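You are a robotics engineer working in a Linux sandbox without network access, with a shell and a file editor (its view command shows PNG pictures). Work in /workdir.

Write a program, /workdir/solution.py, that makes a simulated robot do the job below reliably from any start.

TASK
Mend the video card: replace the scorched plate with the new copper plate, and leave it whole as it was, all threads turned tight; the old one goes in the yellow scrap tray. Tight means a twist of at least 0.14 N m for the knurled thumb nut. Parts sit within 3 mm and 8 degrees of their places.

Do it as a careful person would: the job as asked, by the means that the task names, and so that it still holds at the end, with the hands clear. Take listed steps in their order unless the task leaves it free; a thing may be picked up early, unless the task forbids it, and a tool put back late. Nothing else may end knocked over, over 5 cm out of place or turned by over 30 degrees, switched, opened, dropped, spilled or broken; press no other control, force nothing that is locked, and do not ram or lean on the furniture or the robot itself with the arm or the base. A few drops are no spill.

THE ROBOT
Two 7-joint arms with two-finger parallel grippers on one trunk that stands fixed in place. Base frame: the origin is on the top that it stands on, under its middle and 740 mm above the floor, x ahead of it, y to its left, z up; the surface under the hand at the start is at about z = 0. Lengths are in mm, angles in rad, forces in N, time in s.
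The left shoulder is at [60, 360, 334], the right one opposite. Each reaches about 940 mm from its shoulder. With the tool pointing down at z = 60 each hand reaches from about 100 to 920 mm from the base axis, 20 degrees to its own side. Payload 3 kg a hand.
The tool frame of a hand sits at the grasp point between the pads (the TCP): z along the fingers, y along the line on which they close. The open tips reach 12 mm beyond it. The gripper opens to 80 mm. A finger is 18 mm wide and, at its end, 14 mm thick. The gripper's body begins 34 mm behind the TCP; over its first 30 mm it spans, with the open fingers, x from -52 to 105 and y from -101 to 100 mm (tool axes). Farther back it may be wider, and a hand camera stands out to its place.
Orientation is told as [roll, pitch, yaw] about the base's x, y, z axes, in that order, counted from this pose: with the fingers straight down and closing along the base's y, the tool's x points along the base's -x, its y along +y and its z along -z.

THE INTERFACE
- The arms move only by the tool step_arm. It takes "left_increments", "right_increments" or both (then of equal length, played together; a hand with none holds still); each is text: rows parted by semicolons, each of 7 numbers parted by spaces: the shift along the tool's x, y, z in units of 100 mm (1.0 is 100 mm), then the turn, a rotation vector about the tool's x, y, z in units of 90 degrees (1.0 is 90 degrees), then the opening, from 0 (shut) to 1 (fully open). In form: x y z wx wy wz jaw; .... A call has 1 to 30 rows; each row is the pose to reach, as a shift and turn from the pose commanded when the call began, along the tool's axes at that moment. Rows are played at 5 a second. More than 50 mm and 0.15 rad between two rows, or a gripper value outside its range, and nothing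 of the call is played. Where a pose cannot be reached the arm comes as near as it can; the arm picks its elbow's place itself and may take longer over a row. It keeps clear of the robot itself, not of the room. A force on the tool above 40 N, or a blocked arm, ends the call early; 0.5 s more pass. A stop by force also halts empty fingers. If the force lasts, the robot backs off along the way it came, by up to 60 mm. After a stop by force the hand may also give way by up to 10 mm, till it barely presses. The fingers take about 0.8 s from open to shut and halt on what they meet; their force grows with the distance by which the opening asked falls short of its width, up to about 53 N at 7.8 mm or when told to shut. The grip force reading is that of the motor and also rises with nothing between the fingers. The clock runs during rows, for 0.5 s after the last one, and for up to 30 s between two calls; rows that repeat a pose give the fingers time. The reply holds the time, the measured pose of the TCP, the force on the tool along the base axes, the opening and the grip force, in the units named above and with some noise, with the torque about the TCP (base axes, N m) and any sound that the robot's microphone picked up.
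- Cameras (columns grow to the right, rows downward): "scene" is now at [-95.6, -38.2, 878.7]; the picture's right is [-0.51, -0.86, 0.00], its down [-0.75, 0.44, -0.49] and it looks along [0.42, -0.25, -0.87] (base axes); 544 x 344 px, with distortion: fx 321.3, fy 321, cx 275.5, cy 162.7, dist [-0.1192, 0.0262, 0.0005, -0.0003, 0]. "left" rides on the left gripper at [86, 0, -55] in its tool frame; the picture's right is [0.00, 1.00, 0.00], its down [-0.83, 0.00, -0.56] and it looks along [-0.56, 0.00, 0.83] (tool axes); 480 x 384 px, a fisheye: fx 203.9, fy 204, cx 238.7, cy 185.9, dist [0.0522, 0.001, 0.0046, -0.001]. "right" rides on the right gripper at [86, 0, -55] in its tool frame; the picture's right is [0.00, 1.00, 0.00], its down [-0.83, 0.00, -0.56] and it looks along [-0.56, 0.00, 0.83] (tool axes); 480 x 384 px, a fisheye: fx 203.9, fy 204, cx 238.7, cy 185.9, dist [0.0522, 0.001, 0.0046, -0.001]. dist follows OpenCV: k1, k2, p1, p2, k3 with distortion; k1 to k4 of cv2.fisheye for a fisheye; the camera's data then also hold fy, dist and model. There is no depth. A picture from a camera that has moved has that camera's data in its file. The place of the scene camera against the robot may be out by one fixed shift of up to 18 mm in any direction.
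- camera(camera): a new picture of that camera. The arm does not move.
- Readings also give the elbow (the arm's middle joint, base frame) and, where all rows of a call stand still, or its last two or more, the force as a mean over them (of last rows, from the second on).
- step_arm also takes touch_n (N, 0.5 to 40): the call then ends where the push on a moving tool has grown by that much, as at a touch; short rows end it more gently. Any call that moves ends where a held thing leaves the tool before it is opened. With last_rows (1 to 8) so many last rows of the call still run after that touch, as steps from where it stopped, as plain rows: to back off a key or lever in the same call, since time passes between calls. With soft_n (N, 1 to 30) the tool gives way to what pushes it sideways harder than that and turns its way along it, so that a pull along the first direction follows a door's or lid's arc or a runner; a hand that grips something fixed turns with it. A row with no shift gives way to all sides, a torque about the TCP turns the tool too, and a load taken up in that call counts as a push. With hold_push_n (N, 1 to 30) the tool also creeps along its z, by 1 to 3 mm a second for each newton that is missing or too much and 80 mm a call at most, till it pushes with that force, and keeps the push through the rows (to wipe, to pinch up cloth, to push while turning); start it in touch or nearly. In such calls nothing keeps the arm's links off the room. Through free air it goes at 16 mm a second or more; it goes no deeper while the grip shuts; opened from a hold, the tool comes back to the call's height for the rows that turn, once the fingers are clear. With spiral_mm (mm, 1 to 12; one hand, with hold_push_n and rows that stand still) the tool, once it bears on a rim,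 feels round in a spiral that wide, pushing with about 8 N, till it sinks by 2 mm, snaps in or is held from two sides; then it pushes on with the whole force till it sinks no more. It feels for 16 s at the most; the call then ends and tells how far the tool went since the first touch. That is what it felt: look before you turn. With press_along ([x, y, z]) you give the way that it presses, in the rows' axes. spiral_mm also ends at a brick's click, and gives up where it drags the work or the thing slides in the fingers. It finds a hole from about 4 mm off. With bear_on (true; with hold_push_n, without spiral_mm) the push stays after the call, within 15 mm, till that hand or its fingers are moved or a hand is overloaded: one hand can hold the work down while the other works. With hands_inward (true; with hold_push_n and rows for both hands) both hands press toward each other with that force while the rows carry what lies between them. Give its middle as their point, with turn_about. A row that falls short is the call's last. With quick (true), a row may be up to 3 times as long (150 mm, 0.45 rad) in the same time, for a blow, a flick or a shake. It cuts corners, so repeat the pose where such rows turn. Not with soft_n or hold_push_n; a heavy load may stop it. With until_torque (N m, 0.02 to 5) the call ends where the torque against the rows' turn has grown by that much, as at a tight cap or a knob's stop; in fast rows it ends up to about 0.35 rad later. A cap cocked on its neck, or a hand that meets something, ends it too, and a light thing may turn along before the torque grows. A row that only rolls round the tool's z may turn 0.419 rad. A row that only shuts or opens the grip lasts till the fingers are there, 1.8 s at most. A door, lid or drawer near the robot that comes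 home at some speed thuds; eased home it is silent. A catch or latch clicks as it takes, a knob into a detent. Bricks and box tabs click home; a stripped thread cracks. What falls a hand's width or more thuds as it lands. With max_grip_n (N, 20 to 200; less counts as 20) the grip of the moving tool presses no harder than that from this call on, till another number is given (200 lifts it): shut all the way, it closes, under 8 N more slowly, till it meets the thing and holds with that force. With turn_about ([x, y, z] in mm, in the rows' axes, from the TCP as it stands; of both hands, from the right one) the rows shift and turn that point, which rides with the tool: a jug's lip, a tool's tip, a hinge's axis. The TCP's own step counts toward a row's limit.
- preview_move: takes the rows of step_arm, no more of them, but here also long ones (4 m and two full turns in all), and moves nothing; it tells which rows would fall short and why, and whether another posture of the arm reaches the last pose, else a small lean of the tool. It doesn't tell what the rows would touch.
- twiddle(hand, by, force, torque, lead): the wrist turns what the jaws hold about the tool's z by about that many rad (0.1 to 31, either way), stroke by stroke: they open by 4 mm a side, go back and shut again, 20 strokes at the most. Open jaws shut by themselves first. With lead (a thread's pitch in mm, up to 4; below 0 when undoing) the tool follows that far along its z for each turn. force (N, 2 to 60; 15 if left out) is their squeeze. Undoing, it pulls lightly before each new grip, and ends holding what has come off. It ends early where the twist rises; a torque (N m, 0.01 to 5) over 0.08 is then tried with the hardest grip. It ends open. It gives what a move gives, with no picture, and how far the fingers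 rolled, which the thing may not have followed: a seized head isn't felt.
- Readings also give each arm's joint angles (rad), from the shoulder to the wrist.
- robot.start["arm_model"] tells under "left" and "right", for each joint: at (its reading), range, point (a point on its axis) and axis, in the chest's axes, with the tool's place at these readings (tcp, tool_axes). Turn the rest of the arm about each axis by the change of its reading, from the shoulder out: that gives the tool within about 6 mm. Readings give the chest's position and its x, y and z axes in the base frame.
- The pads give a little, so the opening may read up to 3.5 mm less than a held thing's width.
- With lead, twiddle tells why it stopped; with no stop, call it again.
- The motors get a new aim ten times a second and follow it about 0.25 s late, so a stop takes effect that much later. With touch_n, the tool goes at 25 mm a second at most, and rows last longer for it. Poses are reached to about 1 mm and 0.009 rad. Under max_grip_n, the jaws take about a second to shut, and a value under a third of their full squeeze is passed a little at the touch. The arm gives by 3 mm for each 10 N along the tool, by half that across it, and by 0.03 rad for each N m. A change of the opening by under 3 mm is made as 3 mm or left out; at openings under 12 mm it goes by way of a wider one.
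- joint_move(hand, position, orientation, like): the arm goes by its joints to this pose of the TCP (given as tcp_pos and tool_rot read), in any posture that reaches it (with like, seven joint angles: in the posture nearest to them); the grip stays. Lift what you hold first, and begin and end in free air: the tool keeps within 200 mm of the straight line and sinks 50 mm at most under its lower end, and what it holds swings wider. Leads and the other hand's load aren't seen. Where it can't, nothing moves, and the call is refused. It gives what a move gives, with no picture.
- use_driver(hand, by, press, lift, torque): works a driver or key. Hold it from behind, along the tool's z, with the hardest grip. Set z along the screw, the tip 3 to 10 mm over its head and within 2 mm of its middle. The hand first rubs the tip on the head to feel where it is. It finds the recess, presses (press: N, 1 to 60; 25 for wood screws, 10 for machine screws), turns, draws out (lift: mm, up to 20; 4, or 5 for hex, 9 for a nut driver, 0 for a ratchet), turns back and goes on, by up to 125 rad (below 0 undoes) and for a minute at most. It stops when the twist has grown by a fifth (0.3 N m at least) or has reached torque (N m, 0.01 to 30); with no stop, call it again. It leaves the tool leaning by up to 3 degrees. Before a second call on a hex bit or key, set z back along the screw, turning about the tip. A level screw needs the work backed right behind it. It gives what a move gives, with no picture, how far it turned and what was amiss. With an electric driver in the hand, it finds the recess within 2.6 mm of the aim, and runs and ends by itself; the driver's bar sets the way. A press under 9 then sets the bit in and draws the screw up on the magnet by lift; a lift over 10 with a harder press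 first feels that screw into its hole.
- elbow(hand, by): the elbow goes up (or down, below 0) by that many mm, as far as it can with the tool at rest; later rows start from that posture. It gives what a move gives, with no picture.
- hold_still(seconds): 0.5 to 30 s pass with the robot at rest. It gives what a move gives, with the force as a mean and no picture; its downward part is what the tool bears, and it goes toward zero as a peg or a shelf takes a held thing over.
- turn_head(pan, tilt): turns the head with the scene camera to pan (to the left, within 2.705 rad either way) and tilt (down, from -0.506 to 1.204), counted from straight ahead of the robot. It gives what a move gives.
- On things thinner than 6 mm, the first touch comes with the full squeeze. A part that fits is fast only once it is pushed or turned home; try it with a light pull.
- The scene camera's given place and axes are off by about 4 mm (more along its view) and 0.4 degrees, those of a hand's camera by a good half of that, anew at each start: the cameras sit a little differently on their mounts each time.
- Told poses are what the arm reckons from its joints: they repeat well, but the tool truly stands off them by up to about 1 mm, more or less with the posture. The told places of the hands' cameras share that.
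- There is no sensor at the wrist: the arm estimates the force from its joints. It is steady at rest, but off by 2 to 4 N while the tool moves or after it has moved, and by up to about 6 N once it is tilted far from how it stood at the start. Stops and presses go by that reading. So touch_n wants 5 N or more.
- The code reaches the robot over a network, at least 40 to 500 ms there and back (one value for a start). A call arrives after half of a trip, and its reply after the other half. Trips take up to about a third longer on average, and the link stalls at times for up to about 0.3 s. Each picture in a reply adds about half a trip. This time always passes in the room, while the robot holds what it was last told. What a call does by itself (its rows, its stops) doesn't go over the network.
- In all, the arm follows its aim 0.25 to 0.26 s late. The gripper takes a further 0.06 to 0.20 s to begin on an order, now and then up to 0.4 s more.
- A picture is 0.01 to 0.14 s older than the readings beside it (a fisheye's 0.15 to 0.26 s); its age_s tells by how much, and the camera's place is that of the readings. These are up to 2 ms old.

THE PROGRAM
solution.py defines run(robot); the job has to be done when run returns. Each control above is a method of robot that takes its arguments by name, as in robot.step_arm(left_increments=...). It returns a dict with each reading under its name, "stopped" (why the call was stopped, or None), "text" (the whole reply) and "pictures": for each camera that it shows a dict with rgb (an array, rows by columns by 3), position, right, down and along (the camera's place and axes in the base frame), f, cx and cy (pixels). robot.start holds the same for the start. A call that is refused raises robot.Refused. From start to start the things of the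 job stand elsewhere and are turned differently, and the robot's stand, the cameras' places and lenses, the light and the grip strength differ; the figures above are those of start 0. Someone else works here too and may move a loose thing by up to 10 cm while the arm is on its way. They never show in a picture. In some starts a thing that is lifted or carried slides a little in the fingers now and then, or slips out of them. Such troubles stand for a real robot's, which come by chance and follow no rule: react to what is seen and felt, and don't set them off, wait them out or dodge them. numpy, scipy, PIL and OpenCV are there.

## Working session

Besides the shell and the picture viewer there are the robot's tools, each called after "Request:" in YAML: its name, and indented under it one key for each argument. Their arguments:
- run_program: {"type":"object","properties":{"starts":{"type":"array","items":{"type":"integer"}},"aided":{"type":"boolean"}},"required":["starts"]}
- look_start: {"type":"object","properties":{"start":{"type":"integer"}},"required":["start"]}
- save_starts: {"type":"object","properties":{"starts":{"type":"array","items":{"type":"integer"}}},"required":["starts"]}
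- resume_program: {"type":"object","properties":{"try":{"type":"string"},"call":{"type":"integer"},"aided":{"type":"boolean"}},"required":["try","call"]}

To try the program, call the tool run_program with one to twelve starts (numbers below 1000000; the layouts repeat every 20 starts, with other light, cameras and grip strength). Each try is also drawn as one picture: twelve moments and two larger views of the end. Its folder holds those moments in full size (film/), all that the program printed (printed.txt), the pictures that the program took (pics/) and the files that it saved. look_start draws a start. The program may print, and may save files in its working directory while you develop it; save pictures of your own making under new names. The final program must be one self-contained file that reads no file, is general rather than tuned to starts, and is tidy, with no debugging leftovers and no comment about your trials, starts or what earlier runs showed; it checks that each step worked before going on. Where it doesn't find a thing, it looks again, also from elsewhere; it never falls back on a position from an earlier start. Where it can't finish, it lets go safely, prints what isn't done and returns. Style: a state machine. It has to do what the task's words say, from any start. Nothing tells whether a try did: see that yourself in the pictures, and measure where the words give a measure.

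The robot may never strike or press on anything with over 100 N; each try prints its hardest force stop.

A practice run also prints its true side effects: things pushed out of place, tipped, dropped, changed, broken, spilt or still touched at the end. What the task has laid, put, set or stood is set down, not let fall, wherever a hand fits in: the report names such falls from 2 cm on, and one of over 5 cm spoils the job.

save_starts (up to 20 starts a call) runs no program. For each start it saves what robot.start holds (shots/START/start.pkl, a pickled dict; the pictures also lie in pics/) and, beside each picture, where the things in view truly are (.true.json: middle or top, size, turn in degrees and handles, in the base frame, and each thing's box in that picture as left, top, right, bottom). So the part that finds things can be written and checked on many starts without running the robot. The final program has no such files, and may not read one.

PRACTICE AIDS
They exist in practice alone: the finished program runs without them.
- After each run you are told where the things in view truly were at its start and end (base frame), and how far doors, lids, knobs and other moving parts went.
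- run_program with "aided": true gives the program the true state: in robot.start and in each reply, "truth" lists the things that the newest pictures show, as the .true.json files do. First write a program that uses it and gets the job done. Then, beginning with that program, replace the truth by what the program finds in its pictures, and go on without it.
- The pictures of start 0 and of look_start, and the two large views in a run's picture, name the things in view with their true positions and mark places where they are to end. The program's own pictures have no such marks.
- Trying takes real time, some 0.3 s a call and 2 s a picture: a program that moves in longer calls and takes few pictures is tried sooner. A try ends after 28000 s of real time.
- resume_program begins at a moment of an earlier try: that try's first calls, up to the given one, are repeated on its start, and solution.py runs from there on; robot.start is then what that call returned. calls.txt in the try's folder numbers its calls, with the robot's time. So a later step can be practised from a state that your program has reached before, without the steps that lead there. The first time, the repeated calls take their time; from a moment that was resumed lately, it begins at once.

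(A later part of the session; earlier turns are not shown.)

```bash
cd /workdir; grep -n -E "^==|PRINT|^  plans" runs/033_start15/trace.txt | cut -c1-150 | sed -n 1,70p; n=$(grep -n "met something" runs/033_start15/trace.txt | head -1 | cut -d: -f1); sed -n "$((n-9)),$((n))p" runs/033_start15/trace.txt | cut -c1-400;  n=$(grep -n "held up" runs/033_start15/trace.txt | head -1 | cut -d: -f1); sed -n "$((n-14)),$((n))p" runs/033_start15/trace.txt | cut -c1-400
```

```text
1:== SURVEY None right t0
8:  plans 116 0.0s [ 1.31 -1.17  0.37  2.92  0.34  1.38  1.39] slack 16.3
34:  plans 77 0.0s [-0.07 -0.25  1.62  2.73 -2.56 -0.46  0.11] slack 14.3
57:== UNDO_NUT first nut right t73
58:  plans 50 1.3s [ 0.61  0.07  0.61  2.69 -2.59 -0.25  1.87] slack 9.0
185:== PARK_NUT first nut right t396
186:  plans 62 6.1s [ 0.21 -0.25  1.49  2.76 -2.74 -0.34  0.55] slack 7.7
187:  plans 24 5.9s [ 0.22 -0.33  1.42  2.79 -2.51 -0.36  0.27] slack 6.1
188:  plans 5 0.6s [ 1.69  0.27 -0.63  2.65 -2.15 -0.49  0.55] slack 9.0
196:== UNDO_NUT second nut right t422
197:  plans 87 3.6s [ 0.45 -0.16  1.48  2.79 -2.71 -0.4   0.47] slack 0.9
211:PRINT Trouble at "undo the thumb nuts": the fingers met something at the second nut.
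212:== RECOVER second nut right t451
214:  plans 113 0.1s [ 1.1  -0.24  0.84  2.82 -2.78 -0.51  0.55] slack 4.9
462:== UNDO_NUT second nut right t487
463:  plans 87 3.2s [ 0.45 -0.16  1.48  2.79 -2.71 -0.4   0.47] slack 0.9
481:PRINT Trouble at "undo the thumb nuts": the hand was held up at the nut.
482:== RECOVER second nut right t545
484:  plans 128 0.1s [ 1.11 -0.23  0.83  2.82 -2.78 -0.51 -0.05] slack 5.1
730:== UNDO_NUT second nut right t578
731:  plans 102 3.8s [ 0.44 -0.14  1.5   2.79 -2.76 -0.39  0.15] slack 0.6
746:PRINT Trouble at "undo the thumb nuts": the hand was held up at the nut.
747:== RECOVER second nut right t629
749:  plans 110 0.1s [ 1.12 -0.23  0.82  2.82 -2.79 -0.51 -1.21] slack 5.4
995:== UNDO_NUT second nut right t661
996:  plans 104 3.6s [ 0.58  0.35  1.75  2.86  2.33 -0.48  1.91] slack 8.3
1006:PRINT Trouble at "undo the thumb nuts": the fingers met something at the second nut.
1007:== RECOVER second nut right t703
1009:  plans 82 0.1s [ 1.11 -0.23  0.82  2.82 -2.79 -0.51  1.43] slack 4.8
1253:== UNDO_NUT second nut right t732
1254:  plans 98 3.9s [ 0.45 -0.16  1.48  2.79 -2.71 -0.4  -0.05] slack 1.1
1271:PRINT Trouble at "undo the thumb nuts": the hand was held up at the nut.
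1272:== RECOVER second nut right t786
1274:  plans 107 0.1s [ 1.12 -0.23  0.82  2.82 -2.79 -0.51 -1.29] slack 5.4
1519:== UNDO_NUT second nut right t817
1520:  plans 94 3.6s [ 0.58  0.35  1.75  2.86  2.33 -0.48  1.91] slack 8.3
1537:PRINT Trouble at "undo the thumb nuts": the hand was held up at the nut.
1538:== RECOVER second nut right t870
1540:  plans 92 0.1s [ 1.03 -0.21  1.07  2.75 -2.77 -0.52 -0.77] slack 2.6
1788:== UNDO_NUT second nut right t906
1789:  plans 110 3.3s [ 0.45 -0.16  1.48  2.79 -2.72 -0.4   0.35] slack 1.1
1816:PRINT Trouble at "undo the thumb nuts": the hand was held up at the nut.
1830:PRINT Not done: undo the thumb nuts; take the thumb nuts off; take the shroud and the heat sink off; put the scorched plate in the tray; fit the 
   #183 t442 r joint_move  [48.6, -121.9, 124.5] [-0.07, -0.183, 2.888] F [1.4, 0.4, 1.0] Mz 0.12 w 38.4 [ 0.3  -0.07  0.92  2.83 -2.44 -0.38  0.82] dev 0.03 
   #184 t444 r joint_move  [-12.4, -157.9, 118.8] [-0.087, -0.127, -2.473] F [0.0, 1.1, 0.4] Mz 0.07 w 38.4 [ 0.27 -0.08  1.28  2.83 -2.54 -0.41  0.32] dev 0.03 
   #185 t445 r joint_move  [-42.8, -173.4, 114.6] [-0.002, 0.003, -2.096] F [0.6, 1.8, 2.1] Mz 0.03 w 38.4 [ 0.46 -0.2   1.44  2.81 -2.63 -0.4   0.38] dev 0.10 
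   #187 t446 r rows3  [-41.1, -177.7, 110.1] [-0.004, 0.001, -2.1] F [0.4, 1.6, 1.4] Mz 0.09 w 38.4 [ 0.43 -0.19  1.47  2.82 -2.62 -0.38  0.37]  
   #188 picture 11 nut [-36.0, -185.0, 64.0] y45.0 t0; nut [264.0, -194.0, 12.0] y75.0 t0
  fit NUT 1 [ -37.23 -184.14   76.      0.     -0.     44.92] q1.00 moved [-0.05 -0.22 -0.    0.   -0.    0.  ]
   #189 t448 r rows1  [-36.8, -183.7, 97.7] [0.019, -0.011, -2.098] F [-0.9, 0.3, 1.7] Mz 0.15 w 38.4 [ 0.22 -0.22  1.65  2.84 -2.51 -0.37  0.22]  
   #190 t450 r rows9 {'touch_n': 7} [-37.4, -184.0, 73.1] [0.011, -0.009, -2.096] F [0.0, 0.8, 1.1] Mz 0.02 w 38.4 [-0.15 -0.22  1.95  2.88 -2.31 -0.28 -0.05]  stops so far: 1 | stopped in row 8 (right hand): the arm was blocked (arm near the robot's body); the commanded pose is now the measured one
   #191 t451 r rows3 {'touch_n': 7} [-37.5, -184.0, 72.5] [0.01, -0.009, -2.098] F [0.6, -0.4, 0.8] Mz -0.01 w 38.4 [-0.16 -0.22  1.96  2.88 -2.3  -0.28 -0.06]  stops so far: 2 | stopped in row 2 (right hand): the arm was blocked (arm near the robot's body); the commanded pose is now the measured one
PRINT Trouble at "undo the thumb nuts": the fingers met something at the second nut.
   #220 t526 r joint_move  [-109.7, -159.8, 110.3] [-0.146, 0.164, -2.316] F [0.5, 0.1, 1.9] Mz 0.06 w 79.6 [ 0.76 -0.38  1.38  2.83 -2.23 -0.31  0.46] dev 0.08 stops so far: 2
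   #221 t528 r joint_move  [-42.8, -174.0, 115.0] [-0.005, 0.0, -2.098] F [-0.6, -0.5, -0.5] Mz 0.04 w 79.6 [ 0.47 -0.19  1.43  2.81 -2.64 -0.4   0.38] dev 0.09 stops so far: 2
   #223 t530 r rows3  [-40.8, -177.8, 110.2] [0.0, -0.003, -2.098] F [-0.4, 0.7, 2.1] Mz 0.04 w 37.5 [ 0.4  -0.18  1.49  2.82 -2.63 -0.39  0.37]  stops so far: 2
   #224 picture 16 nut [-36.0, -185.0, 64.0] y45.0 t0; nut [264.0, -194.0, 12.0] y75.0 t0
  fit NUT 1 [ -37.02 -184.16   76.      0.     -0.     44.92] q1.00 moved [ 0.09 -0.39 -0.    0.    0.    0.  ]
   #225 t531 r rows1  [-37.5, -184.3, 98.0] [0.019, -0.012, -2.098] F [0.0, 0.9, 2.0] Mz 0.05 w 37.5 [ 0.23 -0.22  1.64  2.85 -2.51 -0.37  0.21]  stops so far: 2
   #226 t533 r rows9 {'touch_n': 7} [-37.1, -184.7, 74.0] [0.01, -0.003, -2.095] F [-0.1, 0.5, 2.1] Mz -0.04 w 37.5 [-0.12 -0.22  1.93  2.88 -2.32 -0.28 -0.04]  stops so far: 3 | stopped in row 8 (right hand): the arm was blocked (arm near the robot's body); the commanded pose is now the measured one
   #227 t535 r rows3 {'touch_n': 7} [-37.3, -183.4, 68.4] [-0.002, -0.002, -2.094] F [0.5, 0.1, 2.1] Mz -0.01 w 37.5 [-0.29 -0.19  2.09  2.89 -2.31 -0.23 -0.06]  stops so far: 3
   #228 t536 r rows3  [-37.4, -184.2, 67.5] [-0.002, -0.002, -2.094] F [0.1, 1.5, 0.6] Mz 0.08 w 37.5 [-0.3  -0.19  2.09  2.89 -2.31 -0.23 -0.07]  stops so far: 3
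   #229 t538 r rows1 {'max_grip_n': 20} [-36.4, -184.7, 67.8] [0.003, 0.002, -2.095] F [2.7, -0.7, 0.7] Mz 0.07 w 19.1 [-0.28 -0.2   2.08  2.89 -2.32 -0.23 -0.05]  stops so far: 3
   #230 t540 r rows6 {'max_grip_n': 200} [-35.2, -184.2, 68.1] [0.003, -0.002, -0.527] F [9.0, 3.8, 0.7] Mz 0.02 w 19.1 [-0.59 -0.16  2.49  2.82 -2.67 -0.21 -1.17]  stops so far: 3
   #231 t543 r rows6  [-37.3, -183.6, 67.5] [0.002, -0.004, -1.492] F [0.5, 1.0, 0.6] Mz 0.04 w 32.0 [-0.33 -0.2   2.14  2.88 -2.35 -0.23 -0.62]  stops so far: 4 | stopped in row 6 (right hand): the arm was blocked (arm near the robot's body); the commanded pose is now the measured one
   #232 t544 r rows4  [-37.3, -183.5, 67.5] [0.002, -0.004, -1.49] F [-0.2, 0.0, 0.7] Mz 0.06 w 32.0 [-0.33 -0.2   2.13  2.88 -2.34 -0.23 -0.63]  stops so far: 5 | stopped in row 4 (right hand): the arm was blocked (arm near the robot's body); the commanded pose is now the measured one
   #233 t545 r rows4  [-37.2, -183.6, 67.5] [0.002, -0.004, -1.49] F [0.3, 1.0, 0.8] Mz -0.04 w 32.0 [-0.32 -0.2   2.12  2.88 -2.33 -0.23 -0.64]  stops so far: 6 | stopped in row 4 (right hand): the arm was blocked (arm near the robot's body); the commanded pose is now the measured one
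PRINT Trouble at "undo the thumb nuts": the hand was held up at the nut.
```

```bash
cd /workdir; sed -n 996,1006p runs/033_start15/trace.txt | cut -c1-330; sed -n 1524,1537p runs/033_start15/trace.txt | cut -c1-330;  grep -n -E "^==|PRINT|^  plans" runs/033_start35/trace.txt | cut -c1-150 | grep -v -A1 RECOVER | sed -n 1,200p | awk '/RECOVER/{getline; next} {print}' | sed -n 8,70p
```

```text
  plans 104 3.6s [ 0.58  0.35  1.75  2.86  2.33 -0.48  1.91] slack 8.3
   #294 t692 r joint_move  [-78.0, -169.7, 132.6] [-0.11, 0.04, -2.662] F [1.8, 0.6, 0.8] Mz 0.11 w 79.6 [ 0.88 -0.32  1.14  2.83 -2.47 -0.42  0.92] dev 0.06 stops so far: 9
   #295 t694 r joint_move  [-109.5, -159.6, 110.3] [-0.152, 0.166, -2.313] F [0.8, -0.5, 1.7] Mz 0.02 w 79.6 [ 0.78 -0.38  1.36  2.84 -2.21 -0.31  0.43] dev 0.11 stops so far: 9
   #296 t696 r joint_move  [-42.9, -172.8, 115.3] [-0.002, -0.002, -1.962] F [0.1, 0.2, -0.7] Mz -0.02 w 79.6 [ 0.44 -0.19  1.46  2.8  -2.65 -0.41  0.26] dev 0.09 stops so far: 9
   #298 t697 r rows3  [-40.7, -178.0, 110.1] [0.0, -0.002, -1.964] F [0.8, -0.6, 1.4] Mz -0.01 w 38.0 [ 0.41 -0.18  1.49  2.82 -2.64 -0.38  0.25]  stops so far: 9
   #299 picture 26 nut [-36.0, -185.0, 64.0] y177.0 t0; nut [264.0, -194.0, 12.0] y75.0 t0
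  fit NUT 1 [ -37.   -184.52   76.      0.     -0.     44.92] q1.00 moved [-0.16 -0.66  0.   -0.    0.   -0.  ]
   #300 t698 r rows1  [-37.6, -184.2, 98.1] [0.018, -0.01, -1.962] F [0.0, 0.2, 1.9] Mz 0.03 w 38.0 [ 0.23 -0.21  1.64  2.84 -2.53 -0.36  0.11]  stops so far: 9
   #301 t701 r rows9 {'touch_n': 7} [-37.3, -184.6, 72.8] [0.005, -0.007, -1.962] F [-0.3, 1.4, 0.1] Mz -0.04 w 38.0 [-0.16 -0.21  1.97  2.88 -2.32 -0.27 -0.18]  stops so far: 10 | stopped in row 9 (right hand): the arm was blocked (arm near the robot's body); the commanded pose is now the measured one
   #302 t703 r rows3 {'touch_n': 7} [-38.6, -180.9, 68.7] [-0.002, 0.005, -1.962] F [1.4, -0.4, 1.7] Mz -0.1 w 38.0 [-0.24 -0.2   2.02  2.89 -2.27 -0.24 -0.24]  stops so far: 11 | stopped in row 3 (right hand): the arm was blocked (arm near the robot's body); the commanded pose is now the measured one
PRINT Trouble at "undo the thumb nuts": the fingers met something at the second nut.
   #365 t852 r joint_move  [-43.2, -172.9, 114.9] [0.002, 0.0, -1.965] F [-1.5, -0.4, 1.0] Mz 0.02 w 79.8 [ 0.43 -0.19  1.47  2.8  -2.65 -0.41  0.27] dev 0.08 stops so far: 14
   #367 t854 r rows3  [-40.8, -177.4, 109.9] [0.002, 0.002, -1.965] F [-0.9, 0.8, 1.8] Mz -0.01 w 38.4 [ 0.41 -0.18  1.49  2.81 -2.65 -0.38  0.27]  stops so far: 14
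   #368 picture 36 nut [-36.0, -185.0, 64.0] y-138.0 t0; nut [264.0, -194.0, 12.0] y75.0 t0
  fit NUT 1 [ -37.09 -184.44   76.      0.     -0.     44.92] q1.00 moved [-0.16 -0.53  0.    0.    0.   -0.  ]
   #369 t856 r rows1  [-37.2, -183.6, 97.6] [0.021, -0.012, -1.965] F [-0.9, 0.5, 2.9] Mz 0.06 w 38.4 [ 0.2  -0.22  1.67  2.84 -2.53 -0.37  0.11]  stops so far: 14
   #370 t858 r rows9 {'touch_n': 7} [-37.2, -183.4, 68.1] [-0.002, -0.002, -1.962] F [0.5, -0.5, 2.4] Mz -0.04 w 38.4 [-0.3  -0.19  2.1   2.88 -2.32 -0.23 -0.19]  stops so far: 14
   #371 t860 r rows3  [-37.0, -183.4, 67.9] [0.0, -0.002, -1.962] F [0.9, -0.8, 1.3] Mz 0.01 w 38.4 [-0.31 -0.19  2.1   2.89 -2.31 -0.23 -0.19]  stops so far: 14
   #372 t861 r rows3  [-37.7, -184.2, 68.1] [0.005, 0.002, -1.969] F [-0.9, -0.1, 1.0] Mz 0.15 w 38.4 [-0.27 -0.2   2.08  2.88 -2.33 -0.23 -0.16]  stops so far: 14
   #373 t863 r rows1 {'max_grip_n': 20} [-36.3, -184.6, 68.2] [0.005, 0.002, -1.969] F [3.8, -1.4, 2.2] Mz 0.15 w 18.6 [-0.27 -0.2   2.08  2.89 -2.33 -0.23 -0.16]  stops so far: 14
   #374 t865 r rows4 {'max_grip_n': 200} [-35.7, -184.6, 68.2] [0.002, 0.002, -1.187] F [11.1, -2.1, 12.5] Mz 0.04 w 18.6 [-0.44 -0.17  2.29  2.85 -2.5  -0.21 -0.73]  stops so far: 14
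   #375 t867 r rows4  [-37.2, -184.0, 67.9] [0.0, 0.0, -1.618] F [0.8, 0.1, 1.3] Mz -0.01 w 31.5 [-0.32 -0.19  2.12  2.88 -2.34 -0.23 -0.5 ]  stops so far: 15 | stopped in row 4 (right hand): the arm was blocked (arm near the robot's body); the commanded pose is now the measured one
   #376 t869 r rows3  [-37.1, -183.9, 67.9] [0.0, 0.0, -1.616] F [0.3, 0.5, 1.2] Mz 0.07 w 31.5 [-0.31 -0.19  2.11  2.88 -2.34 -0.23 -0.51]  stops so far: 16 | stopped in row 3 (right hand): the arm was blocked (arm near the robot's body); the commanded pose is now the measured one
   #377 t870 r rows3  [-37.2, -184.0, 67.8] [0.0, 0.0, -1.616] F [0.3, -0.3, 0.7] Mz -0.06 w 31.5 [-0.3  -0.19  2.1   2.88 -2.33 -0.23 -0.52]  stops so far: 17 | stopped in row 3 (right hand): the arm was blocked (arm near the robot's body); the commanded pose is now the measured one
PRINT Trouble at "undo the thumb nuts": the hand was held up at the nut.
183:  plans 10 5.5s [ 0.21 -0.32  1.42  2.79 -2.52 -0.36  0.27] slack 6.1
184:  plans 5 0.5s [ 1.71  0.27 -0.64  2.65 -2.15 -0.5   0.56] slack 9.0
192:== UNDO_NUT second nut right t382
193:  plans 76 3.6s [ 0.44 -0.16  1.47  2.79 -2.72 -0.4   0.47] slack 1.0
207:PRINT Trouble at "undo the thumb nuts": the fingers met something at the second nut.
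456:== UNDO_NUT second nut right t436
457:  plans 76 3.4s [ 0.44 -0.16  1.47  2.79 -2.72 -0.4   0.47] slack 1.0
468:PRINT Trouble at "undo the thumb nuts": the fingers met something at the second nut.
710:== UNDO_NUT second nut right t495
711:  plans 76 3.5s [ 0.44 -0.14  1.49  2.79 -2.78 -0.39  0.15] slack 0.1
727:PRINT Trouble at "undo the thumb nuts": the hand was held up at the nut.
976:== UNDO_NUT second nut right t574
977:  plans 76 3.4s [ 0.44 -0.16  1.47  2.79 -2.72 -0.4   0.47] slack 1.0
987:PRINT Trouble at "undo the thumb nuts": the fingers met something at the second nut.
1237:== UNDO_NUT second nut right t642
1238:  plans 96 3.6s [ 0.44 -0.14  1.48  2.79 -2.76 -0.39 -0.13] slack 0.2
1271:PRINT Trouble at "undo the thumb nuts": the hand was held up at the nut.
1521:== UNDO_NUT second nut right t779
1522:  plans 91 3.6s [ 0.45 -0.14  1.48  2.79 -2.76 -0.39 -0.13] slack 0.6
1663:== PARK_NUT second nut right t1063
1664:  plans 9 2.1s [-2.4  -0.28 -1.53  2.91  2.26 -0.37  0.85] slack 6.4
1672:== PARK_COOLER shroud right t1076
1673:  plans 10 6.5s [-0.05 -0.27  1.62  2.76 -2.5  -0.46  0.19] slack 2.2
1718:  plans 2 0.8s [-0.12 -0.28  1.67  2.78 -2.43 -0.43  0.1 ] slack 7.7
1726:== PARK_COOLER heat sink right t1163
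1727:  plans 78 7.0s [ 0.2  -0.24  1.5   2.76 -2.78 -0.33  0.59] slack 6.6
1744:  plans 9 1.8s [-0.02 -0.29  1.64  2.8  -2.46 -0.28  0.2 ] slack 7.4
1752:== SCRAP_OLD_PLATE scorched plate right t1205
1753:  plans 0 5.5s
1754:  plans 77 1.2s [ 0.3  -0.29  1.43  2.78 -2.72 -0.31  0.55] slack 9.6
1773:  plans 0 0.2s
1775:  plans 147 0.3s [ 0.26  0.69  1.13  2.29 -1.24  0.75 -1.65] slack 18.6
1797:== FIT_NEW_PLATE copper plate right t1256
1798:  plans 1 8.2s [-1.35 -0.31  2.27  2.47 -2.65 -0.52 -0.53] slack 0.6
1820:  plans 3 0.2s [-1.55 -0.46  2.42  2.5  -2.31 -0.41 -0.92] slack -3.5
1830:PRINT Trouble at "fit the copper plate": the copper plate does not go into its place.
1840:== FIT_NEW_PLATE copper plate right t1316
1841:  plans 15 9.2s [-1.09 -0.39  1.68  2.65 -2.76 -0.2   0.55] slack 0.2
1862:  plans 0 0.1s
1864:  plans 6 0.1s [ 0.47 -0.47  1.48  2.81 -2.77 -0.25  0.83] slack 5.8
1885:== SEAT_COOLER heat sink right t1387
1886:  plans 0 3.7s
1887:  plans 139 1.1s [-0.63  0.33  1.14  2.65 -1.01  0.28 -2.49] slack 51.1
1905:  plans 0 0.1s
1907:  plans 4 0.1s [ 0.38 -0.28  1.42  2.79 -2.8  -0.31  0.71] slack 1.0
1931:== SEAT_COOLER shroud right t1445
1932:  plans 0 1.1s
1933:  plans 86 0.8s [ 1.55 -0.81  1.5   2.89  1.28  0.85 -1.53] slack 17.8
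1962:  plans 0 0.0s
1964:  plans 11 0.0s [-0.18 -0.14  1.83  2.72 -2.8  -0.41  0.55] slack 9.0
2007:== SET_NUT second nut right t1560
2008:  plans 34 4.0s [ 1.18  0.34  1.22  2.6   2.47 -0.52  0.63] slack 2.7
2129:  plans 9 0.5s [ 1.61  0.41  0.81  2.62  2.22 -0.37  1.44] slack 7.6
2146:== TIGHTEN_NUT second nut right t1774
2147:  plans 129 2.3s [ 0.53  0.34  1.79  2.88  2.34 -0.47  0.59] slack 12.4
2307:PRINT The second nut is tight with 0.25 N m.
2308:== SET_NUT first nut right t2032
2310:  plans 147 3.1s [-1.62 -0.19  2.18  2.62 -2.78 -0.44  1.03] slack 4.9
2350:  plans 10 0.3s [-1.93 -0.35  2.39  2.68 -2.27 -0.31  0.43] slack 5.1
2363:== TIGHTEN_NUT first nut right t2105
2364:  plans 155 0.7s [ 0.73  0.19  0.46  2.57 -2.71 -0.4   1.31] slack 16.5
2504:PRINT The first nut is tight with 0.18 N m.
2505:== INSPECT None right t2411
```

```bash
cd /workdir && ls src dev && wc -l src/* && cat src/10_geometry* src/20_kinematics*
```

```text
dev:
all.sh
base.py
build.sh
c1.py
d15.py
d15b.py
d15c.py
dry.py
ed.py
ex1.py
ex2.py
ex3.py
ex4.py
ex5.py
ex6.py
exlib.py
f1.py
g1.py
g2.py
g3.py
g4.py
g5.py
g6.py
k1.py
k2.py
k3.py
k4.py
k5.py
k6.py
k7.py
k8.py
k9.py
kin.py
kin_fit.py
l1.py
l2.py
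lib.py
low.py
ly.py
ly2.py
mkdrop.py
mont.py
mv.py
only_survey.py
ortho.py
rl.py
s1.py
s2.py
s3.py
t1.py
t10.py
t11.py
t12.py
t13.py
t14.py
t15.py
t16.py
t17.py
t2.py
t20.py
t21.py
t22.py
t23.py
t24.py
t25.py
t26.py
t27.py
t28.py
t2lib.py
t3.py
t30.py
t31.py
t32.py
t4.py
t40.py
t41.py
t42.py
t43.py
t5.py
t6.py
t7.py
t8.py
t9.py
tail.py
top.py
tr.py
tr.sh
v1.py
v2.py
v3.py
vlib.py
w2.py
why.py
x7.py
x8.py
x9.py
x_base.py
x_drop.py
x_guard.py
x_hops.py
x_nuts.py
x_own.py
x_rim.py
x_sink.py
x_sink2.py
x_sink3.py
xlib.py
z1.py

src:
10_geometry.py
20_kinematics.py
30_planner.py
40_arm.py
50_vision.py
55_things.py
60_handling.py
70_job.py
   112 src/10_geometry.py
   157 src/20_kinematics.py
   292 src/30_planner.py
   191 src/40_arm.py
   273 src/50_vision.py
   296 src/55_things.py
   344 src/60_handling.py
   501 src/70_job.py
  2166 total
"""Mends a video card: swaps the scorched plate under its cooler for the new copper plate.

Lengths are in mm, angles in rad, forces in N. A pose is a 4 x 4 matrix in the base frame.
"""
import contextlib
import copy
import dataclasses
import enum
import itertools
import math

import cv2
import numpy as np
from scipy.sparse.csgraph import dijkstra
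from scipy.spatial.transform import Rotation

# ----------------------------------------------------------------------------- geometry

FINGERS_DOWN = np.diag([-1.0, 1.0, -1.0, 1.0])
inv = np.linalg.inv
norm = np.linalg.norm


def wrap(angle, period=2 * math.pi):
    return (angle + period / 2) % period - period / 2


def pose(position=(0, 0, 0), turn=(0, 0, 0)):
    matrix = np.eye(4)
    matrix[:3, :3] = Rotation.from_rotvec(np.asarray(turn, float)).as_matrix()
    matrix[:3, 3] = position
    return matrix


def level(x, y, z=0.0, yaw=0.0):
    return pose((x, y, z), (0, 0, yaw))


def shifted(matrix, x=0.0, y=0.0, z=0.0):
    return level(x, y, z) @ matrix


def at_height(matrix, z):
    return shifted(matrix, z=z - matrix[2, 3])


def yaw_of(matrix):
    return math.atan2(matrix[1, 0], matrix[0, 0])


def tilt_of(matrix):
    return math.acos(min(1.0, abs(matrix[2, 2])))


def turn_of(matrix):
    return Rotation.from_matrix(matrix[:3, :3]).as_rotvec()


def carry(matrix, points):
    """Points given in the frame of a pose, in the frame that the pose is given in."""
    return np.asarray(points, float) @ matrix[:3, :3].T + matrix[:3, 3]


def carry_each(matrices, points):
    return np.array([carry(matrix, points) for matrix in matrices])


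def gap(a, b):
    """Distance and angle between two poses."""
    between = inv(a) @ b
    return norm(between[:3, 3]), norm(turn_of(between))


def blend(a, b, share):
    between = inv(a) @ b
    return a @ pose(between[:3, 3] * share, turn_of(between) * share)


def densify(path, step, turn_step):
    """The poses after the first along a path, no more than a step apart."""
    poses = []
    for a, b in zip(path, path[1:]):
        distance, angle = gap(a, b)
        count = max(1, math.ceil(distance / step - 1e-6), math.ceil(angle / turn_step - 1e-6))
        poses += [blend(a, b, i / count) for i in range(1, count + 1)]
    return poses


def grid(xs, ys, z=0.0):
    return np.stack(np.broadcast_arrays(*np.meshgrid(xs, ys), z), -1)


class Box:
    """A solid block, given by the pose of the middle of its top and its size.

    Its pieces (x, y, z, length, width, height), smaller blocks in its frame, give its shape more closely.
    """

    def __init__(self, top, size, pieces=None):
        self.half = np.array(size, float) / 2
        self.to_box = inv(top @ level(0, 0, -self.half[2]))
        self.top = top[2, 3] + np.abs(top[2, :2]) @ self.half[:2]
        self.pieces = [self] if pieces is None else [Box(top @ level(*piece[:3]), piece[3:]) for piece in pieces]

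    def distance(self, points):
        beyond = np.abs(carry(self.to_box, points)) - self.half
        return norm(np.maximum(beyond, 0), axis=-1) + np.minimum(beyond.max(-1), 0)

    def ground_distance(self, points):
        return norm(np.maximum(np.abs(carry(self.to_box, points)[..., :2]) - self.half[:2], 0), axis=-1)


# ----------------------------------------------------------------------------- the robot's shape

SIDE = {'right': 1.0, 'left': -1.0}
JOINT_OFFSETS = [(0, 0, 0), (0, 0, -1), (0, 316, 1), (82.5, 0, 1), (-82.5, 384, -1), (0, 0, 1), (88, 0, 1)]
JOINT_SIGNS = np.array([1, 1, 1, -1, 1, -1, 1])
TOOL_LENGTH = 207.0
JOINT_LOW = np.array([-2.862, -1.728, -2.862, 0.105, -2.862, -0.576, -3.648])
JOINT_HIGH = np.array([2.862, 1.728, 2.862, 3.037, 2.862, 3.124, 2.077])

# Balls (x, y, z, radius) that cover each link in its own frame; the last frame is the tool's.
LINK_BALLS = [
    [(0, -80, 0, 58), (0, -30, 0, 60), (0, -10, -60, 58), (0, 0, -120, 58), (0, 0, -170, 58)],
    [(0, 0, 30, 60), (0, 0, 80, 58), (0, -60, 15, 58), (0, -120, 0, 58), (0, -170, 0, 58)],
    [(0, 0, -60, 55), (0, 0, -100, 58), (40, 25, -35, 55), (82, 60, 0, 55), (82, 20, 0, 55)],
    [(0, 0, 20, 55), (0, 0, 60, 55), (-40, 35, 25, 55), (-82, 95, 0, 58), (-82, 60, 0, 55)],
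    [(0, 0, -220, 58), (0, 45, -180, 48), (0, 75, -135, 35), (0, 85, -95, 35), (0, 90, -55, 38),
     (0, 55, 0, 50), (0, 80, 0, 50)],
    [(0, 0, 0, 50), (0, 0, -15, 48), (45, 15, 0, 50), (88, 35, 0, 48), (88, -10, 0, 48)],
    [],
    [(0, 0, -130, 46), (-7, 0, -82, 48), (87, 0, -63, 22), (70, 0, -90, 18), (45, 0, -115, 22)]
    + [(0, y, -48, 14) for y in (-88, 88)] + [(0, y, z, 31) for y in (-72, -36, 0, 36, 72) for z in (-82, -65)],
]
# Points on a finger, from the middle of its pad.
FINGER = np.array([(x, y, z) for x in np.linspace(-9, 9, 5) for y, z in
                   ((0, -8), (0, 12), (5, 12), (10, 12), (14.5, 12), (14.5, -6), (21, -14), (27, -22), (27, -34))])
BALL_LINK = np.array([link for link, balls in enumerate(LINK_BALLS) for _ in balls])
BALL_CENTRE = np.array([ball[:3] for balls in LINK_BALLS for ball in balls], float)
BALL_RADIUS = np.array([ball[3] for balls in LINK_BALLS for ball in balls], float)


def other(hand):
    return 'left' if hand == 'right' else 'right'


def shoulder(hand):
    return np.array([60.0, -360.0 * SIDE[hand], 334.0])


def about_z(angle):
    cos, sin = np.cos(angle), np.sin(angle)
    matrix = np.zeros(np.shape(angle) + (3, 3))
    matrix[..., 0, 0], matrix[..., 0, 1], matrix[..., 1, 0], matrix[..., 1, 1] = cos, -sin, sin, cos
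    matrix[..., 2, 2] = 1
    return matrix


def about_x(quarters):
    return np.array([[1.0, 0, 0], [0, 1 - abs(quarters), -quarters], [0, quarters, 1 - abs(quarters)]])


def mirrored(hand, matrix):
    """The left arm is the right one's mirror image: turns a pose of the one into that of the other."""
    mirror = np.diag([1.0, SIDE[hand], 1.0, 1.0])
    return mirror @ matrix @ mirror


def link_frames(joints):
    """Origins and axes of the right arm's seven links and its tool, for any array of postures."""
    angles = np.asarray(joints, float) * JOINT_SIGNS + [0, 0, 0, 0, 0, math.pi, math.pi]
    origin = np.broadcast_to(shoulder('right'), angles.shape[:-1] + (3,))
    rotation = np.eye(3)
    origins, rotations = [], []
    for index, (across, along, quarters) in enumerate(JOINT_OFFSETS):
        origin = origin + rotation @ np.array([across, -along * quarters, 0.0])
        rotation = rotation @ about_x(quarters) @ about_z(angles[..., index])
        origins.append(origin)
        rotations.append(rotation)
    origins.append(origin + rotation[..., 2] * TOOL_LENGTH)
    return np.stack(origins, -2), np.stack(rotations + [rotation], -3)


def tool_pose(hand, joints):
    origins, rotations = link_frames(joints)
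    matrix = level(*origins[-1])
    matrix[:3, :3] = rotations[-1]
    return mirrored(hand, matrix)


def arm_shape(hand, joints, load=np.zeros((1, 3))):
    """The centres of an arm's balls, and the places of points in its tool's frame."""
    origins, rotations = link_frames(joints)
    side = (1, SIDE[hand], 1)
    balls = origins[..., BALL_LINK, :] + (rotations[..., BALL_LINK, :, :] * BALL_CENTRE[:, None, :]).sum(-1)
    points = origins[..., -1:, :] + (load * side) @ np.swapaxes(rotations[..., -1, :, :], -1, -2)
    return balls * side, points * side


def postures_at(hand, tool, wrist_step=0.04):
    """The arm's postures that give a tool pose, swept over the last joint's range."""
    tool = mirrored(hand, tool)
    q7 = np.arange(JOINT_LOW[6], JOINT_HIGH[6], wrist_step)
    wrist = tool[:3, :3] @ about_z(-q7 - math.pi) @ about_x(-1)
    wrist_point = tool[:3, 3] - tool[:3, 2] * TOOL_LENGTH - 88 * wrist[..., 0]
    back = np.einsum('nij,ni->nj', wrist, shoulder('right') - wrist_point)
    upper, fore = math.hypot(316, 82.5), math.hypot(384, 82.5)
    cosine = (upper ** 2 + fore ** 2 - (back * back).sum(-1)) / (2 * upper * fore)
    q4 = math.pi + math.atan2(82.5, 316) + math.atan2(82.5, 384) - np.arccos(np.clip(cosine, -1, 1))
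    across = 82.5 - 82.5 * np.cos(q4) + 316 * np.sin(q4)
    along = -384 - 316 * np.cos(q4) - 82.5 * np.sin(q4)
    sine = back[:, 2] / across
    exists = (np.abs(cosine) < 1) & (np.abs(sine) < 1)
    first = np.arcsin(np.clip(sine, -1, 1))
    found = []
    for q5 in (first, wrap(math.pi - first)):
        q6 = np.arctan2(along, across * np.cos(q5)) - np.arctan2(back[:, 1], back[:, 0])
        rest = wrist @ about_z(-q6) @ about_x(-1) @ about_z(-q5) @ about_x(1) @ about_z(q4) @ about_x(-1)
        q2 = np.arccos(np.clip(rest[:, 2, 2], -1, 1))
        for sign in (1, -1):
            q1 = np.arctan2(sign * rest[:, 1, 2], sign * rest[:, 0, 2])
            q3 = np.arctan2(sign * rest[:, 2, 1], -sign * rest[:, 2, 0])
            bend = wrap(math.pi - q6 - 1.27) + 1.27
            found.append(np.stack([q1, sign * q2, q3, q4, q5, bend, q7], -1)[exists])
    found = np.concatenate(found)
    return found[((found > JOINT_LOW) & (found < JOINT_HIGH)).all(-1)]


def jacobian_of(origins, rotations):
    """What each joint does to the tool, in m and rad."""
    axes = rotations[..., :7, :, 2] * JOINT_SIGNS[:, None]
    return np.concatenate([np.cross(axes, origins[..., -1:, :] - origins[..., :7, :]) / 1000, axes], -1)


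def least_motion(jacobian, error):
    square = np.swapaxes(jacobian, 1, 2) @ jacobian + 1e-5 * np.eye(6)
    return (jacobian @ np.linalg.solve(square, error[..., None]))[..., 0]


def follow(hand, postures, tools):
    """How postures go on along close tool poses with the least joint motion; nan where they can't."""
    joints = np.array(postures, float)
    course = np.full((len(joints), len(tools), 7), np.nan)
    alive = np.arange(len(joints))
    for index, tool in enumerate(mirrored(hand, np.array(tools))):
        moving = alive
        for _ in range(12):
            now = joints[moving]
            origins, rotations = link_frames(now)
            twist = tool[:3, :3] @ np.swapaxes(rotations[:, -1], 1, 2)
            turn = (twist[:, [2, 0, 1], [1, 2, 0]] - twist[:, [1, 2, 0], [2, 0, 1]]) / 2
            error = np.concatenate([(tool[:3, 3] - origins[:, -1]) / 1000, turn], -1)
            jacobian = jacobian_of(origins, rotations)
            step = least_motion(jacobian, error)
            stuck = ((now <= JOINT_LOW) & (step < 0)) | ((now >= JOINT_HIGH) & (step > 0))
            if stuck.any():
                step = least_motion(jacobian * ~stuck[..., None], error)
            size = np.abs(step).max(-1)
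            joints[moving] = np.clip(now + step / np.maximum(size / 0.2, 1)[:, None], JOINT_LOW, JOINT_HIGH)
            moving = moving[(size > 0.05) | (norm(error, axis=-1) > 0.02)]
            if not len(moving):
                break
        alive = np.setdiff1d(alive, moving)
        if not len(alive):
            break
        course[alive, index] = joints[alive]
    return course
```

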